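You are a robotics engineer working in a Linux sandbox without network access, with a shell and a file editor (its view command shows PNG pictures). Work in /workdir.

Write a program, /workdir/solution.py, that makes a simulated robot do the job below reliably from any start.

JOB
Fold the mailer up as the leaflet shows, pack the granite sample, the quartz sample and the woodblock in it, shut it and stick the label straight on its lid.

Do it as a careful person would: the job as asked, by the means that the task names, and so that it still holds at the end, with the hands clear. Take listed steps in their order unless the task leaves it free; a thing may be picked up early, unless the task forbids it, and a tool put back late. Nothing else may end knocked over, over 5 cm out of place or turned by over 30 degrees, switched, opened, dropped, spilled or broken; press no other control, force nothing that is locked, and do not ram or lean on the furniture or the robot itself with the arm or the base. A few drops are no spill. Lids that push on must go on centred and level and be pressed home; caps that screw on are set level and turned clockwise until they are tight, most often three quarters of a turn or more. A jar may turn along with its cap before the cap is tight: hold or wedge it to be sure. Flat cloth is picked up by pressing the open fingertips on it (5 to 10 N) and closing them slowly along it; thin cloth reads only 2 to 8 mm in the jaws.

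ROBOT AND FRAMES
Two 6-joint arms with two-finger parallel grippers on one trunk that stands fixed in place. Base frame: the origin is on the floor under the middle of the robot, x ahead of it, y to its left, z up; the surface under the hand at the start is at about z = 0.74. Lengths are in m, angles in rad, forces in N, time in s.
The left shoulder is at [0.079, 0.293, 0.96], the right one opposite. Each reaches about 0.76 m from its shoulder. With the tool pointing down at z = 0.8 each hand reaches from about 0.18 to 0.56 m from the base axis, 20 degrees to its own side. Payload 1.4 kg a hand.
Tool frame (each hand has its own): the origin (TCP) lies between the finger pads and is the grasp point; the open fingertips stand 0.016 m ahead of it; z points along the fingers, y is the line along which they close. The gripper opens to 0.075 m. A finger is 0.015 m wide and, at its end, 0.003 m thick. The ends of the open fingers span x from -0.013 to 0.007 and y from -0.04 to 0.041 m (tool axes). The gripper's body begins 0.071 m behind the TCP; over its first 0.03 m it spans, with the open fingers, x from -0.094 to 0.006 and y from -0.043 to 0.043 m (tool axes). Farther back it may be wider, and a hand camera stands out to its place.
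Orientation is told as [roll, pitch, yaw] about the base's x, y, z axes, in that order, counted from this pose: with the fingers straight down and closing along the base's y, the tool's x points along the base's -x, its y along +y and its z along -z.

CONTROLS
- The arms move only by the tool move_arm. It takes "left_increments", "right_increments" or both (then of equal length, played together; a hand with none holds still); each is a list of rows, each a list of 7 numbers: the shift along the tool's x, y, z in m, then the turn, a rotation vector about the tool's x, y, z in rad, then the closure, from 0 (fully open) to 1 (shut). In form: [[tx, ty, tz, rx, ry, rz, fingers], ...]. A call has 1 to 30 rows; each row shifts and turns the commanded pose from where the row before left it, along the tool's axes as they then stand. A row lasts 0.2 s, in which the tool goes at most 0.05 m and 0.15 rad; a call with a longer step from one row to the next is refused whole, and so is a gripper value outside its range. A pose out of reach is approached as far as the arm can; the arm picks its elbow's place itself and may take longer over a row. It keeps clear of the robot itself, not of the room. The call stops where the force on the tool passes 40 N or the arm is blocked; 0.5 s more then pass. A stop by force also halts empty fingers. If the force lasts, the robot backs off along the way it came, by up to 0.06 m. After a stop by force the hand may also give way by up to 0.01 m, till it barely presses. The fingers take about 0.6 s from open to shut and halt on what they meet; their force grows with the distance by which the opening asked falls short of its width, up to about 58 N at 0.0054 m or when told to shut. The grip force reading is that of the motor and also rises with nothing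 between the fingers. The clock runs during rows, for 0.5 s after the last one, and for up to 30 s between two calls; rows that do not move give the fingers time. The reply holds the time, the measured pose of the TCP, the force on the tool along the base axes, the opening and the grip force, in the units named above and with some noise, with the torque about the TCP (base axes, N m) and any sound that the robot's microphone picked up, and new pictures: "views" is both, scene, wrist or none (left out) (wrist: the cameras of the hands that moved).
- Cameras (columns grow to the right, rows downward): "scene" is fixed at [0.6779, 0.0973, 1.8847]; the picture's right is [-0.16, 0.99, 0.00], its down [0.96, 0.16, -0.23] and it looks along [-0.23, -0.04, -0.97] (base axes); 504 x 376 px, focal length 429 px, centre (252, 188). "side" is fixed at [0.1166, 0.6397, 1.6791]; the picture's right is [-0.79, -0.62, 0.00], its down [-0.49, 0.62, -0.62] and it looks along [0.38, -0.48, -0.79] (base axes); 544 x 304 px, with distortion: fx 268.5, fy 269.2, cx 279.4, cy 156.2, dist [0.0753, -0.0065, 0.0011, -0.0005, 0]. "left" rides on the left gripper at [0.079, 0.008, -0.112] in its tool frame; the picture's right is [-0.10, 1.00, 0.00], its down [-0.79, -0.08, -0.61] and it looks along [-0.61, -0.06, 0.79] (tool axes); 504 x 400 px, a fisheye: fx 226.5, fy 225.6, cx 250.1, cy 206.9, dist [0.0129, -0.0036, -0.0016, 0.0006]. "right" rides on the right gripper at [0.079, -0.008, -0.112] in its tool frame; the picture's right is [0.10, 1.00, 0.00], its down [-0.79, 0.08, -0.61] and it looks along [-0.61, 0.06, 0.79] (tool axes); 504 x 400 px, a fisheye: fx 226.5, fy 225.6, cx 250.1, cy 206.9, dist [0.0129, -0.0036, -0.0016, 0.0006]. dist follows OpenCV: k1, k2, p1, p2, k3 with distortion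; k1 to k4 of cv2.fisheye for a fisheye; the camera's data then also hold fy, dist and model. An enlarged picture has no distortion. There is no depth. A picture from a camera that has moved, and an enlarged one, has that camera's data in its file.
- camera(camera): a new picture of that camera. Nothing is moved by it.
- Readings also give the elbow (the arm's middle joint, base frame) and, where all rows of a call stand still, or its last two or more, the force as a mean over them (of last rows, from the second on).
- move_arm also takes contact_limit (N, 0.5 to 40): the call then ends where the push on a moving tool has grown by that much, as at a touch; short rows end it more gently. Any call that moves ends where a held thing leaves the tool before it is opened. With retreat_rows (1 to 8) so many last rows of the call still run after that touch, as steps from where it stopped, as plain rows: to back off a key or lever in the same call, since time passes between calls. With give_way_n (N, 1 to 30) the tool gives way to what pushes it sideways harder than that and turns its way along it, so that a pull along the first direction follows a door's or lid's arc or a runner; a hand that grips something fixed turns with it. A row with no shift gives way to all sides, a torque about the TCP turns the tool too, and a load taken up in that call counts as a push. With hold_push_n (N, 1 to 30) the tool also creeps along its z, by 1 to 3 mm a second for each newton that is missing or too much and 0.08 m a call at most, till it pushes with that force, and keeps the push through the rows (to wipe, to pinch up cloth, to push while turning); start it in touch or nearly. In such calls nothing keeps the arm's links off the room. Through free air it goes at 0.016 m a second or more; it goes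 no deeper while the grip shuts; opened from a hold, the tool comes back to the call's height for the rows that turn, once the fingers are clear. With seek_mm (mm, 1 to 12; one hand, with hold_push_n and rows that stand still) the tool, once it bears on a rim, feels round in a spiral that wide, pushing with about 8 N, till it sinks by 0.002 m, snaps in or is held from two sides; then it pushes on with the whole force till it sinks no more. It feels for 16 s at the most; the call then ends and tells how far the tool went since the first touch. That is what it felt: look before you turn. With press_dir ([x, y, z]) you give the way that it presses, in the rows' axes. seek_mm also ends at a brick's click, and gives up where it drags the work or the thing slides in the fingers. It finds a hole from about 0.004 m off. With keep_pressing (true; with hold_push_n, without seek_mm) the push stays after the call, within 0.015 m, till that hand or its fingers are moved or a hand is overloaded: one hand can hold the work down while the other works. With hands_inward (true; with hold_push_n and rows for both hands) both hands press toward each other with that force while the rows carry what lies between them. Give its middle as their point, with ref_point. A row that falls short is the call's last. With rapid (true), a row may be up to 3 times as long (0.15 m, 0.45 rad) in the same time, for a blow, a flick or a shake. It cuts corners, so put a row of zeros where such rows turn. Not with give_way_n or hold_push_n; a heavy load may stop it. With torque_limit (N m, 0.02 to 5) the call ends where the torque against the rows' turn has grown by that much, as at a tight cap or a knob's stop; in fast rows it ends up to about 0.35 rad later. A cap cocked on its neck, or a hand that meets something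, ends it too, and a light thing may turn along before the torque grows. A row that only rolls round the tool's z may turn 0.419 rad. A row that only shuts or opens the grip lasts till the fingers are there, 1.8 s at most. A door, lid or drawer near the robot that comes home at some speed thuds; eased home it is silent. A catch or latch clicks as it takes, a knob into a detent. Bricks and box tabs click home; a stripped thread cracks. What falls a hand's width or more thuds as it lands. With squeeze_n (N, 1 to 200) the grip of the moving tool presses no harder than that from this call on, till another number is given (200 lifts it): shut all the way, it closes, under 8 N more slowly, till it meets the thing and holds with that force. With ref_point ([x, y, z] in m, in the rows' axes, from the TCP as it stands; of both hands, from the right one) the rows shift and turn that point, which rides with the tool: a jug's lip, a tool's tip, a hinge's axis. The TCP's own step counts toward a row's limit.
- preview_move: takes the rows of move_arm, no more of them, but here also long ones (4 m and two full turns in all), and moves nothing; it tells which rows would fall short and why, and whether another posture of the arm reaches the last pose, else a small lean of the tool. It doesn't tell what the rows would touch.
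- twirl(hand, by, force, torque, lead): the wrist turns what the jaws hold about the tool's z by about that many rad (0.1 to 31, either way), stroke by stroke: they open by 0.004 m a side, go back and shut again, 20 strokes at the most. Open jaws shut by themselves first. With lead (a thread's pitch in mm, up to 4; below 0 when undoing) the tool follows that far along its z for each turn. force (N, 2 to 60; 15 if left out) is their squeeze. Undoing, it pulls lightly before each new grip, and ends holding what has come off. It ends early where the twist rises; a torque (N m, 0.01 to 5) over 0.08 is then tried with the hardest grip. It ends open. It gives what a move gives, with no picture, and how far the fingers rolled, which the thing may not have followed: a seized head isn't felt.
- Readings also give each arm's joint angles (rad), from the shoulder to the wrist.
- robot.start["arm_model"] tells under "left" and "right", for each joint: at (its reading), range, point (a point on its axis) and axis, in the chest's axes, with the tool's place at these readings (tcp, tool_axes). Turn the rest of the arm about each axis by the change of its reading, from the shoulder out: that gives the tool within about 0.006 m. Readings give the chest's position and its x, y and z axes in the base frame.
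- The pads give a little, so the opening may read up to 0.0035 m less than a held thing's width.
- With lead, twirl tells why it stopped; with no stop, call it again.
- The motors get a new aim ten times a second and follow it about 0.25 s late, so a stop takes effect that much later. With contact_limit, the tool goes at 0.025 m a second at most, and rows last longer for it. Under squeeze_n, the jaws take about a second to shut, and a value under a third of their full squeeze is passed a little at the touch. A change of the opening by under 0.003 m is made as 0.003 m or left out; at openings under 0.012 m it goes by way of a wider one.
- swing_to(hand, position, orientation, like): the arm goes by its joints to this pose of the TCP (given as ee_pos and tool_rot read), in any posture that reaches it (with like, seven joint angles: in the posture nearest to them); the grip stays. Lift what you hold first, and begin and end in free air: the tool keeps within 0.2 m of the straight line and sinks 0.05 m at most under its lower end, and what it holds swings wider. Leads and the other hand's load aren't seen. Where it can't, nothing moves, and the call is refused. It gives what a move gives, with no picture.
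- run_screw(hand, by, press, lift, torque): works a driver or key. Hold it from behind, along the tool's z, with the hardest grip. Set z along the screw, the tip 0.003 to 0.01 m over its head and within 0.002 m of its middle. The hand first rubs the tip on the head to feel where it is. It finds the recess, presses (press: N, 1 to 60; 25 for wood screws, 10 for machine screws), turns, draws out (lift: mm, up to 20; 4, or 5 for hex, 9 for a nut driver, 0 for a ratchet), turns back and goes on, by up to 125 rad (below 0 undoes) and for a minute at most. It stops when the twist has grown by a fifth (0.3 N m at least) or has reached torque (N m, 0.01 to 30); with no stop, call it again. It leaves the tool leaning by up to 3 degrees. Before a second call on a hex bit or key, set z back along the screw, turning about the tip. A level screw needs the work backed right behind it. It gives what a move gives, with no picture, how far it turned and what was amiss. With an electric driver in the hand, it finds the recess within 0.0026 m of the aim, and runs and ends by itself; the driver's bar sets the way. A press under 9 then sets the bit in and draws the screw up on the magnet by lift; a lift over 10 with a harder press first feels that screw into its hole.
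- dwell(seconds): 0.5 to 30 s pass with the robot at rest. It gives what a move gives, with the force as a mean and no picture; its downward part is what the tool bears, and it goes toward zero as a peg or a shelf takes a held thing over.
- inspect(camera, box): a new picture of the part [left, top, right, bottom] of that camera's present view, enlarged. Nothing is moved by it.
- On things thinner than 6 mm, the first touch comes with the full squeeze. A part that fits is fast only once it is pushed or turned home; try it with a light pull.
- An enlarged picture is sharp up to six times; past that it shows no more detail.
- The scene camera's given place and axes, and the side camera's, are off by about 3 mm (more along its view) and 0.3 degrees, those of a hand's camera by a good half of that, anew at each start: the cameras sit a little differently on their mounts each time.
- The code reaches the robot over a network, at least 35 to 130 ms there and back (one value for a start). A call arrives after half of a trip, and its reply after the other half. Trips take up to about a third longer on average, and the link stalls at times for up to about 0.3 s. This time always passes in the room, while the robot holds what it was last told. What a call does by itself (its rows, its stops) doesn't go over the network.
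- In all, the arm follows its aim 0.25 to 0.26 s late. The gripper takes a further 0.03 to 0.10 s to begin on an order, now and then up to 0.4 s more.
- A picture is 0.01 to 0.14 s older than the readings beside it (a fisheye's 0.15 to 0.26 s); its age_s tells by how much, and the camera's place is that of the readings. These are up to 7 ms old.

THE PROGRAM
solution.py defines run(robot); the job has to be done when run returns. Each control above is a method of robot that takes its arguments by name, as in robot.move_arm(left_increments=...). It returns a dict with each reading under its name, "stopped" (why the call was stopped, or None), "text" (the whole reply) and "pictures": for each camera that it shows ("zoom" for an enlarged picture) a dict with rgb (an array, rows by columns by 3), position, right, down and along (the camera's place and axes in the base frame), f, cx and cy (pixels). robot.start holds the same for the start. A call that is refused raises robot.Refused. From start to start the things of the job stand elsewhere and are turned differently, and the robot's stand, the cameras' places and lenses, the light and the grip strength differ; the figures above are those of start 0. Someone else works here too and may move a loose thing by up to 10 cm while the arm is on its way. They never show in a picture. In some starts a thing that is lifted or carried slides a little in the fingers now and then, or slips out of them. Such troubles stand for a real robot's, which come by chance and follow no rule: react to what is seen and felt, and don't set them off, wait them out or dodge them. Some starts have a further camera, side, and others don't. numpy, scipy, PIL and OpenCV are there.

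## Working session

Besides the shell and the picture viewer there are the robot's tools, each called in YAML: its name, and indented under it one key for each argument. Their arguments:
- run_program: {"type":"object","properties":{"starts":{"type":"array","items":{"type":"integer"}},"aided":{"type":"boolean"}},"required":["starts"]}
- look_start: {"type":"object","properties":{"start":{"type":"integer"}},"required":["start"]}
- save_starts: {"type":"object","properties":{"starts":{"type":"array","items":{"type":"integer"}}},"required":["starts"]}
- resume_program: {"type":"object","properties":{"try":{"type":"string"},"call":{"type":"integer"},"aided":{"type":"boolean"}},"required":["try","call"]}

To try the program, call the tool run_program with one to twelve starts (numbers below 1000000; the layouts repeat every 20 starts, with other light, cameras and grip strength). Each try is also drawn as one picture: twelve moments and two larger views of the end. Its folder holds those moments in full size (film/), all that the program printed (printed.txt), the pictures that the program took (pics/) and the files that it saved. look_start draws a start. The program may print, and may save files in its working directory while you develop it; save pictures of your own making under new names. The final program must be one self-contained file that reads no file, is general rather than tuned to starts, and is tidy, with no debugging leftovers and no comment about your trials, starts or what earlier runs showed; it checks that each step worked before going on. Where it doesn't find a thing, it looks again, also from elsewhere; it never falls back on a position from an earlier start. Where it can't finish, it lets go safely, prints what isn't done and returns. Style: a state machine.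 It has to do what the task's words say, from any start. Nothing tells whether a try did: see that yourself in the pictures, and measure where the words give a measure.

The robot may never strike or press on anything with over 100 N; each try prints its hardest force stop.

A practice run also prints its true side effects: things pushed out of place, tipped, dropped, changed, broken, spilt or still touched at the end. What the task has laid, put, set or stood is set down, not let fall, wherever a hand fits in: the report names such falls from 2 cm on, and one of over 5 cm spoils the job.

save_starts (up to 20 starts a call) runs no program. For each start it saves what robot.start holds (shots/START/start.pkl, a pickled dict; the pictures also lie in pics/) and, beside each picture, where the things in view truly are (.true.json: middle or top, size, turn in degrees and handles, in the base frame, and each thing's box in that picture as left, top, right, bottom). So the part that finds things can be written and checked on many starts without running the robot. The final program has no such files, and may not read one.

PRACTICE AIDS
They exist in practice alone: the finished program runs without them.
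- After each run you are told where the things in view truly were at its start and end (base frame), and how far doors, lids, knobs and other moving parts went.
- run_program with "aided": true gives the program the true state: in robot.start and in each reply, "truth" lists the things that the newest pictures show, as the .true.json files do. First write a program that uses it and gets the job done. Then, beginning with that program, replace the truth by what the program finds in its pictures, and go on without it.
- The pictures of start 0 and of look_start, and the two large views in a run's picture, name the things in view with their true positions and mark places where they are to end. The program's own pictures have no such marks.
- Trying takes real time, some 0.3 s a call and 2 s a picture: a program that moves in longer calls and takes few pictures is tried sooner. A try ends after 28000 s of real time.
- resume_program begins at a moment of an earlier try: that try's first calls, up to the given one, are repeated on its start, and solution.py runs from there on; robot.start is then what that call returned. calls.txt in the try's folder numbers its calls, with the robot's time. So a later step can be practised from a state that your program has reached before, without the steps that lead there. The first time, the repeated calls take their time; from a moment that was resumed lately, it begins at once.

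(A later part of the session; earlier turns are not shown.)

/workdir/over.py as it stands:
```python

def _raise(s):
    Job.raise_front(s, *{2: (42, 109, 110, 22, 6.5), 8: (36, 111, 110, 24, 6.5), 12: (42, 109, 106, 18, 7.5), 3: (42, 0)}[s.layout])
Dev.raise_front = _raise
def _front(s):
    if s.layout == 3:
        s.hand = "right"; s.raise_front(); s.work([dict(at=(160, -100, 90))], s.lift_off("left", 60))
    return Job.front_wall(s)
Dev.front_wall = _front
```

```bash
cd /workdir; ls; wc -l src/*.py dev.py over.py
```

```text
dev.py
exp
old
over.py
pics
runs
shots
solution.py
src
start0
tools
view
   106 src/a_kin.py
    55 src/b_cam.py
   132 src/c_model.py
   144 src/d_track.py
   150 src/d_u_things.py
   336 src/e_rig.py
   128 src/g_work.py
   299 src/g_x_arrange.py
   278 src/h_fold.py
    51 src/i_pack.py
    99 src/j_lid.py
    99 src/k_label.py
   134 dev.py
     9 over.py
  2020 total
```

```bash
cd /workdir; cat src/g_work.py; cat src/h_fold.py
```

```text
BERTHS = (-52, 0, 52)
OTHER = {"left": "right", "right": "left"}
SHOULDER = {hand: np.array([0.06, 0.3 * s, 0.96]) for hand, s in SIDE.items()}


class Flap:
    """A panel that turns about its crease, from `out` toward `up`; all in the mailer's frame (mm, degrees, N)."""

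    def __init__(self, crease, out, length, up=(0, 0, 1)):
        self.crease, self.out, self.up = np.array(crease, float), np.array(out, float), np.array(up, float)
        self.length = length

    def along(self, angle):
        c, s = cos_sin(angle)
        return self.out * c + self.up * s

    def at(self, angle, radius, behind=0.0):
        return self.crease + self.along(angle) * radius - self.along(angle + 90) * behind

    def push(self, angle, inward, onward):
        return self.along(angle + 90) * onward - self.along(angle) * inward


def hand_up(pose):
    """The way from the fingertips to the wrist in the mailer's frame."""
    return -(rot(EZ, math.pi / 2) @ tool(*pose))[:, 2]


def blend(x, marks, values):
    return np.array([np.interp(x, marks, column) for column in zip(*values)])


def sweep(first, last, step):
    return np.linspace(first, last, math.ceil(abs(last - first) / step) + 1)


def land(u, v, z=CARD, push=4.0, over=110.0, **aim):
    """The way down onto a level surface, ending with a push on it."""
    return [dict(at=(u, v, over), push=(0, 0, 0), **aim), dict(at=(u, v, z + 14)), dict(at=(u, v, z - 1), pace=4),
            dict(push=(0, 0, -push))]


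class Bench:
    """Moves and looks in the mailer's own frame.

    Ways are written for the right hand as the one that acts and the left as its helper, in mm, degrees and N,
    with the tool as (heading, tilt, lean) and a heading of 0 toward the lid. For the left hand they are mirrored."""

    def __init__(self, robot):
        self.rig = Rig(robot)
        self.arms = self.rig.arms
        self.mailer = None
        self.hand = "right"
        self.blocks, self.berths = [], list(BERTHS)

    def to_base(self, point):
        flip, out = np.array([-SIDE[self.hand], 1, 1]), dict(point)
        if "at" in point:
            out["at"] = self.mailer.at(*flip * point["at"])
        if "push" in point:
            out["push"] = self.mailer.R @ (flip * point["push"])
        if "tool" in point:
            R = point["tool"] if np.ndim(point["tool"]) == 2 else tool(*point["tool"])
            mirror = np.diag([1, flip[0], 1])
            out["tool"] = self.mailer.R @ rot(EZ, math.pi / 2) @ mirror @ R @ mirror
        for key, factor in (("pad", int(flip[0])), ("gap", MM), ("pace", MM)):
            if key in point:
                out[key] = point[key] * factor
        return out

    def ways(self, act, helper):
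        return {hand: [self.to_base(p) for p in way]
                for hand, way in ((self.hand, act), (OTHER[self.hand], helper)) if way}

    def work(self, act=(), helper=(), rest=0, **options):
        self.rig.go(self.ways(act, helper), rest, **options)

    def place_of(self, hand):
        """Where a hand's fingertips are, as the ways name places."""
        return (self.arms[hand].tip - self.mailer.p) @ self.mailer.R / MM * (-SIDE[self.hand], 1, 1)

    def aim_of(self, hand):
        return (self.arms[hand].aim["at"] - self.mailer.p) @ self.mailer.R / MM * (-SIDE[self.hand], 1, 1)

    def lift_off(self, hand, height=110.0):
        """The way straight up from wherever the hand is."""
        u, v, z = self.aim_of(hand)
        return [dict(push=(0, 0, 0)), dict(at=(u, v, max(z, height)))]

    def press_on(self, hand, spot, push, pose):
        """Sets a hand's shut fingertips down on a narrow spot; what it misses from just above is made up for."""
        role, spot = "act" if hand == self.hand else "helper", np.array(spot, float)
        over = dict(at=(*spot[:2], max(self.aim_of(hand)[2], spot[2] + 15)), tool=pose, gap=0, pad=0, push=(0, 0, 0))
        self.work(**{role: [over, dict(at=spot + (0, 0, 10), pace=15)]}, rest=2)
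        spot -= (self.place_of(hand) - self.aim_of(hand)) * (1, 1, 0)
        self.work(**{role: [dict(at=spot - (0, 0, 1), pace=4), dict(push=(0, 0, -push), rows=3)]}, rest=2)

    def park(self, *hands):
        """Takes hands up and back to their own sides, out of the scene camera's way."""
        ways = {}
        for hand in hands:
            at = self.arms[hand].aim["at"]
            ways[hand] = [dict(push=NO_PUSH), dict(at=np.r_[at[:2], max(at[2], 0.88)], pace=0.04),
                          dict(at=np.array([0.21, 0.46 * SIDE[hand], 0.93]), tool=tool(40 * SIDE[hand]), pad=0, pace=0.04)]
        self.rig.go(ways)

    def observe(self, hand=None, expect=None, spread=8.0):
        """Finds the mailer anew in a picture, and the angles of the panels that `expect` has one or more guesses for."""
        view = self.rig.look(hand) if hand else self.rig.overview(self.mailer.at(0, 47, 0))
        expect = expect or {}
        doubt = np.diag([0.008, 0.008, 0.001, 0.003, 0.003, 0.04]) ** 2
        guesses = [dict(zip(expect, angles)) for angles in itertools.product(*map(np.atleast_1d, expect.values()))]

        def best_fit(mailer):
            fits = [fit_mailer(view, mailer.folded(angles), doubt, dict.fromkeys(expect, spread)) for angles in guesses]
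            return max(((agreeing, seen) for seen, _, agreeing in fits), key=merit_of)

        agreeing, seen = best_fit(self.mailer)
        if agreeing < 150:
            found = best_fit(search_near(view, self.mailer.folded(guesses[0])))
            if found[0] > agreeing + 25:
                agreeing, seen = found
        if agreeing < 40:
            raise Trouble("the mailer is not to be made out")
        self.mailer = Mailer(seen.p, rot(EZ, seen.yaw), seen.angles)
        return agreeing


class Folding(Arranging):
    """The states that make a tray of the blank."""

    def hold(self, u, v, push, pose):
        """The helper presses the floor down with its shut fingertips."""
        z = CARD + 6 * cos_sin(pose[1])[1]
        self.work(helper=land(u, v, z, push, over=self.aim_of(OTHER[self.hand])[2], tool=pose, gap=0, pad=0))
        self.note("hold")

    def pry(self, flap, inward, onward, top, pose=None, spin=0.0):
        """Lifts a flat panel's edge by the friction of an open finger's pad, far enough for a crease to keep some.

        With `spin` the hand, held as `pose`, turns along by that share of the panel's angle."""
        reach, outside = flap.length, flap.at(0, flap.length + 11)
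        way = [dict(at=(*outside[:2], 14)), dict(at=(*outside[:2], -1), pace=4), dict(push=(0, 0, -4), rows=2),
               dict(at=flap.at(0, reach + 5, 1.5), push=(0, 0, -2), rows=2),
               dict(at=flap.at(0, reach, 1.5), push=flap.push(0, 4, -2), rows=3),
               dict(push=flap.push(0, inward, -2), rows=3)]
        for a in sweep(0, top, 3)[1:]:
            way.append(dict(at=flap.at(a, reach - 6 * spin * (a / top) ** 2) - (0, 0, 1.5),
                            push=flap.push(a, inward, onward * min(1, 0.3 + a / 13))))
            if spin:
                way[-1]["tool"] = rot(EX, -math.radians(spin * a)) @ tool(*pose)
        self.work(way, rest=2)
        self.note("pried")
        self.work([dict(push=(0, 0, 0), rows=2), dict(at=flap.at(top, reach + 14), rows=2)], rest=2)

    def fold_over(self, flap, angle, poses, depth, need, last, press=0.0):
        """Takes a free edge onto the pad of an open finger, `depth` above its tip, and lays the panel over to `last`.

        The hand goes from the first of its two poses to the second; `need` is the push that the crease takes."""
        reach, under = flap.length, hand_up(poses[0]) * depth
        edge, beside = flap.at(angle, reach), flap.at(0, reach + 9)
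        gaps = self.arms[self.hand].aim["gap"] / MM, 26
        way = [dict(at=(*beside[:2], edge[2] + 12)), dict(at=(*beside[:2], edge[2] - under[2]), pace=6),
               dict(at=edge - under, tool=poses[0], push=flap.push(angle, 2, 0), pace=5), dict(rows=2)]
        for a in sweep(angle, 50, 5)[1:]:
            load = need * min(1, (a - angle) / 15)
            way.append(dict(at=flap.at(a, reach) - under, push=flap.push(a, 2 + 0.6 * load, load),
                            tool=blend(a, (30, 90), poses), gap=np.interp(a, (20, 60), gaps)))
        self.work(way)
        self.note("caught")
        way = [dict(at=flap.at(a, reach - 11, 1.5), push=flap.push(a, 0, 1.2 * need), tool=blend(a, (30, 90), poses), gap=26)
               for a in sweep(60, last, 9)]
        self.work(way, rest=2)
        self.note("folded")
        if press:
            self.work([dict(push=flap.push(last, 0, press), rows=3)])
            self.rig.wait(15)
        way = [dict(at=flap.at(a, reach - 11, 1.5), push=(0, 0, 0), gap=np.interp(a, (80, 120), (45, 26)))
               for a in sweep(last, 70, 16)]
        self.work(way + [dict(at=(*flap.at(70, reach - 11)[:2], reach + 32))], rest=2)

    def raise_front(self, top=42, hook=109, heading=110, lean=22, inward=6.5):
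        """The front wall is too stiff to be pried up; its ear is, and then gives a pad something to get under."""
        name = "right front ear"
        self.work([dict(at=(166, -80, 100), tool=(-18, 8, 8), pad=-1, gap=40)], [dict(at=(-30, -40, 100), tool=(-60, 30, -15), gap=0, pad=0)])
        self.work([dict(at=(166, -80, 50))], rest=2)
        self.observe(self.hand)
        self.hold(-30, -40, 16, (-60, 30, -15))
        for push in (4, 6):
            self.pry(Flap((99.8, -80, 1.5), (1, 0, 0), 55.2), push, 0.9, top)
            self.observe(self.hand, {name: (16, 0, 30)})
            if self.mailer.angles[name] > 9:
                break
        else:
            raise Trouble(f"the {name} does not come up")
        if not hook:
            return
        self.work([dict(at=(160, -100, 70)), dict(at=(hook, -133, 50), tool=(heading, 2, -lean), pad=1, gap=70)],
                  self.lift_off("left", 40) + [dict(at=(42, 30, 40), tool=(-52, 28, -26))], rest=2)
        self.observe(self.hand, {name: self.mailer.angles[name]})
        self.hold(42, 30, 19, (-52, 28, -26))
        wall = Flap((hook, -59, 1.5), (0, -1, 0), 60)
        way = [dict(at=(hook, -128, 14)), dict(at=(hook, -128, -1), pace=4), dict(push=(0, 0, -2), rows=2), dict(push=(0, 0, -0.7)),
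               dict(at=(hook, -120, 0), push=(0, 3, -0.5), pace=3), dict(push=(-0.5, inward, 0), rows=2)]
        self.work(way, rest=1)
        self.note("hooked")
        self.work([dict(at=wall.at(a, 60) - (0, 0, 1.5), push=blend(a, (0, 14, 24, 40), [(-0.5, inward, 0.5), (-1, inward, 2.3), (-1, inward - 1, 2), (-0.5, 4, 1.5)]))
                   for a in sweep(0, 40, 5)[1:]], rest=1)
        self.note("lifted")
        self.work([dict(at=wall.at(20, 60), push=(0, 0, 0), rows=4), dict(at=wall.at(20, 76), rows=2),
                   dict(at=(80, -133, 40), tool=(92, 2, -19), gap=75)], rest=2)
        self.observe(self.hand, {"front": (15, 0), name: (15, 30)})

    def front_wall(self):
        """The front wall is taken from below and bent well over, so that it stands by itself."""
        self.hand, wall = "right", Flap((80, -59, 1.5), (0, -1, 0), 63)
        if self.mailer.at(80, -122, 0)[0] < self.edge - 0.012:
            self.work([dict(at=(80, -133, 100), tool=(92, 2, -19), pad=1, gap=75)], [dict(at=(37, 30, 100), tool=(-52, 28, -26), gap=0, pad=0)])
            self.work([dict(at=(80, -133, 40))], [dict(at=(37, 30, 40))], rest=2)
            self.observe(self.hand)
            self.hold(37, 30, 19, (-52, 28, -26))
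            depth = 15
        else:
            self.raise_front()
            depth = min(15, wall.at(self.mailer.angles["front"], 63)[2] - 3)
            if depth < 4:
                raise Trouble("the front wall does not come up")
        self.fold_over(wall, self.mailer.angles["front"], [(92, 2, -19), (90, 35, -18)], depth, 3.5, 148, 7.5)
        self.observe(self.hand, {"front": (88, 60), "right front ear": (-8, 10)})
        self.work(helper=self.lift_off("left"))
        if self.mailer.angles["front"] < 70:
            raise Trouble("the front wall does not stand")
        return "ears"

    def ears(self):
        for self.hand in ("right", "left"):
            self.work([dict(at=(150, -70, 100), tool=(-30, 25, 10), gap=0, pad=0)],
                      [dict(at=(-60, 25, 110), tool=(-95, 38, 0), gap=0, pad=0)], rest=2)
            self.observe(self.hand, {"front": self.mailer.angles["front"]})
            self.hold(-60, 25, 18, (-95, 38, 0))
            self.front_ear()
            self.back_ear()
            if self.hand == "left":
                self.nudge_front()
            self.work(self.lift_off(self.hand), self.lift_off(OTHER[self.hand]))
        return "sides"

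    def sides(self):
        for self.hand in ("right", "left"):
            self.work([dict(at=(245, 0, 140), tool=(-18, 8, 8), pad=-1, gap=70)],
                      [dict(at=(-50, 8, 140), tool=(-35, 20, -8), gap=0, pad=0)])
            self.hold(-50, 8, 16, (-35, 20, -8))
            self.side()
            self.work(helper=self.lift_off(OTHER[self.hand], 140))
        return "to_last_place"

    def front_ear(self):
        """The shut fingertips swing the ear round, low down so that the soft wall is hardly pushed."""
        name, wall = self.hand + " front ear", Flap((99.8, -59, 1.5), (0, -1, 0), 63)
        angle = self.mailer.angles["front"]
        flap = Flap(wall.at(angle, 17), (1, 0, 0), 55, wall.along(angle + 90))

        def finger(a, behind=3.5):
            return dict(at=flap.at(a, 42, behind), tool=blend(a, (0, 156), [(-62, 30, 24), (58, 20, 24)]))

        first = finger(0, 16)
        way = [dict(first, at=first["at"] + (0, 0, 70)), first]
        self.work(way + [dict(finger(a), push=flap.push(a, 0, 1.3)) for a in sweep(0, 156, 12)], rest=3)
        self.note("ear folded")
        way = [dict(finger(a), push=(0, 0, 0)) for a in sweep(156, 65, 24)]
        self.work(way + [dict(at=finger(65)["at"] + (10, 0, 75))], rest=2)
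        self.observe(self.hand, {name: 82, "front": angle})

    def nudge_front(self):
        """Folding its ears leaves the front wall leaning out; it is held upright for a while."""
        self.work([dict(at=(60, -92, 95), tool=(35, 20, 0), gap=0, pad=0), dict(at=(60, -92, 45)),
                   dict(at=(60, -70, 45), push=(0, 1.2, 0), pace=4)], rest=2)
        self.note("nudged")
        self.rig.wait(10)
        self.work([dict(at=(60, -90, 45), push=(0, 0, 0), pace=4), dict(at=(60, -90, 90)), dict(at=(130, -70, 100))], rest=2)
        self.observe(self.hand, {"front": 86})

    def back_ear(self):
        name, flap = self.hand + " back ear", Flap((99.8, 85, 1.5), (1, 0, 0), 55.2)
        self.work([dict(at=(166, 85, 90), tool=(-15, 17, 8), pad=-1, gap=50), dict(at=(166, 85, 50))], rest=2)
        self.observe(self.hand)
        for inward in (4, 6):
            self.pry(flap, inward, 0.9, 42)
            self.observe(self.hand, {name: 16})
            if self.mailer.angles[name] > 7:
                break
        else:
            raise Trouble(f"the {name} does not come up")
        angle = self.mailer.angles[name]
        self.fold_over(flap, angle, [(0, 27, 20), (0, 27, 8)], min(15, flap.at(angle, 55)[2] - 3), 0.9, 158)
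        self.observe(self.hand, {name: 84})

    def side(self):
        outer, top, pose = self.hand + " outer", self.hand + " top", (-18, 8, 8)
        flap = Flap((103.3, 0, 1.5), (1, 0, 0), 131.2)
        self.work([dict(at=(245, 0, 50))], rest=2)
        self.observe(self.hand)
        for inward in (5, 6):
            self.pry(flap, inward, 0.75, 42, pose, 0.8)
            self.observe(self.hand, {outer: 4, top: 18})
            bend = self.mailer.angles[top] + self.mailer.angles[self.hand + " inner"]
            u, _, z = self.side_point(self.mailer.angles[outer], bend, 68) - flap.crease
            if z > 6:
                break
        else:
            raise Trouble(f"the {self.hand} side does not come up")
        self.fold_over(Flap(flap.crease, flap.out, math.hypot(u, z) - 1), math.degrees(math.atan2(z, u)),
                       [(0, 24, 25), (0, 24, 14)], min(15, z - 1.5), 0.7, 102 + bend / 2)
        self.observe(self.hand, {outer: 45, top: self.mailer.angles[top]})

    @staticmethod
    def side_point(outer, bend, radius, behind=0.0, v=0.0):
        """A place on a side's inner wall, for the outer wall's angle and the bend at its top."""
        crease = Flap((103.3, v, 1.5), (1, 0, 0), 63).at(outer, 63)
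        strip = Flap(crease, (1, 0, 0), 6.9).at(outer + min(bend, 90), 6.9)
        return Flap(strip, (1, 0, 0), 61.3).at(outer + bend, radius - 6.9, behind)

    def back_wall(self):
        self.hand = "right"
        wall = Flap((99.8, 59, 1.5), (0, 1, 0), 63)

        def grip(angle, force=0.0):
            tilt, splay = np.interp(angle, (0, 85), (14, 45)), np.interp(angle, (0, 25, 60, 90), (7, 12, 12, 2))
            lean = splay * cos_sin(angle)[0] / cos_sin(tilt)[0]
            pose = splay * cos_sin(angle)[1] - lean * cos_sin(tilt)[1], tilt, lean
            return dict(at=wall.at(angle, 45, -44) - 5 * hand_up(pose) + (0.75 * splay, 0, 0), tool=pose,
                        push=wall.push(angle + 44, 0, force))

        first = grip(0)
        self.work([dict(first, at=first["at"] + (0, -20, 70), gap=34, pad=0)],
                  [dict(at=(45, -15, 130), tool=(-10, 24, -26), gap=0, pad=0)], rest=2)
        self.observe(self.hand, {"right back ear": self.mailer.angles["right back ear"]})
        self.hold(45, -15, 20, (-10, 24, -26))
        self.work([dict(first, pace=12)])
        self.work([dict(gap=0, rows=5)], rest=2, squeeze_n=2)
        self.note("gripped")
        force, marks = 6.5, (0, 30, 55, 75, 92, 92, 92)
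        for begin, end in zip(marks, marks[1:]):
            way = [grip(a, force) for a in sweep(begin, end, 5)]
            self.work(way, [dict(push=(0, -0.7 * point["push"][1], -20)) for point in way], rest=1)
            self.note("cranked")
            lag = (way[-1]["at"] - self.place_of(self.hand)) @ wall.along(end + 134)
            if end > 90 and lag < 5:
                break
            force = min(force + 0.2 * lag, 12)
        else:
            raise Trouble("the back wall does not stand up")
        self.work([dict(push=(0, 0, -9), rows=4)], [dict(push=(0, 0, -20), rows=4)], rest=2)
        self.note("pressed")
        self.mailer = self.mailer.folded({"back": 90})
        self.work(helper=[dict(push=(0, 0, 0)), dict(at=(25, -28, 70)), dict(at=(-30, -50, 140))])
        self.note("held", ("right", "left", "side"))
        return "first_side"

    def roll(self):
        """Stands a side up and rolls its inner wall in, until the tabs sit in the floor's slots."""
        outer, top, v = self.hand + " outer", self.hand + " top", -12
        self.work([dict(at=(190, v, 150), tool=(14, 28, 0), pad=1, gap=24)], rest=2)
        self.observe(self.hand, {outer: self.mailer.angles[outer]})
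        first, bend = self.mailer.angles[outer], self.mailer.angles[top] + self.mailer.angles[self.hand + " inner"]
        beside = self.side_point(first, bend, 71, 0, v)[0] + 24
        way = [dict(at=(beside, v, 150)), dict(at=(beside, v, self.side_point(first, bend, 46)[2]))]
        way += [dict(at=self.side_point(a, bend, 52, 5, v), push=(-1, 0, 0), gap=np.interp(a, (55, 85), (24, 70)))
                for a in sweep(first, 90, 8)]
        self.work(way, rest=1)
        self.note("stood")

        def finger(b):
            at, (c, s) = self.side_point(90, b, np.interp(b, (85, 135), (49, 58)), 3, v), cos_sin(b)
            return dict(at=at, gap=min(75, np.interp(b, (125, 160), (125, 112)) - at[0]), push=(-1.6 * c, 0, -1.6 * s),
                        tool=(np.interp(b, (120, 160), (14, 0)), 28, np.interp(b, (50, 85, 115, 160), (0, -9, -9, 0))))

        self.work([finger(b) for b in sweep(bend, 172, 6)] + [dict(at=(98, v, 22), pad=0, gap=22, push=(0, 0, 0), rows=3)], rest=1)
        self.note("rolled")
        clicks = self.rig.clicks
        self.work([dict(at=(99, v, 20), gap=14, push=(0, 0, -3)), dict(rows=2), dict(at=(99, v, 17), gap=8.3, push=(0, 0, -6)),
                   dict(at=(99, v, 14), rows=3), dict(at=(99, v, 11), push=(0, 0, -13), rows=3)], rest=2)
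        self.note("pinched")
        u = self.place_of(self.hand)[0]
        self.work([dict(gap=12), dict(rows=2), dict(gap=30, push=(0, 0, 0), rows=2), dict(at=(u, -20, 88))])
        self.press_on(self.hand, (u - 2.5, -14, 70), 15, (12, 32, 0))
        self.note("seated")
        if self.rig.clicks == clicks:
            raise Trouble(f"the {self.hand} side's tabs do not click home")
        self.mailer = self.mailer.folded({outer: 90, top: 85, self.hand + " inner": 95})

    def first_side(self):
        self.hand = "left"
        self.roll()
        self.work([dict(push=(0, 0, -12))], [dict(push=(0, 0, 0), rows=2)])
        self.work(helper=[dict(gap=34, rows=3), dict(at=(-99.8, -30, 150))])
        self.note("released", ("right", "side"))
        return "second_side"

    def second_side(self):
        self.hand = "right"
        self.roll()
        self.work(self.lift_off("right"), self.lift_off("left"), rest=2)
        return "pack"
```

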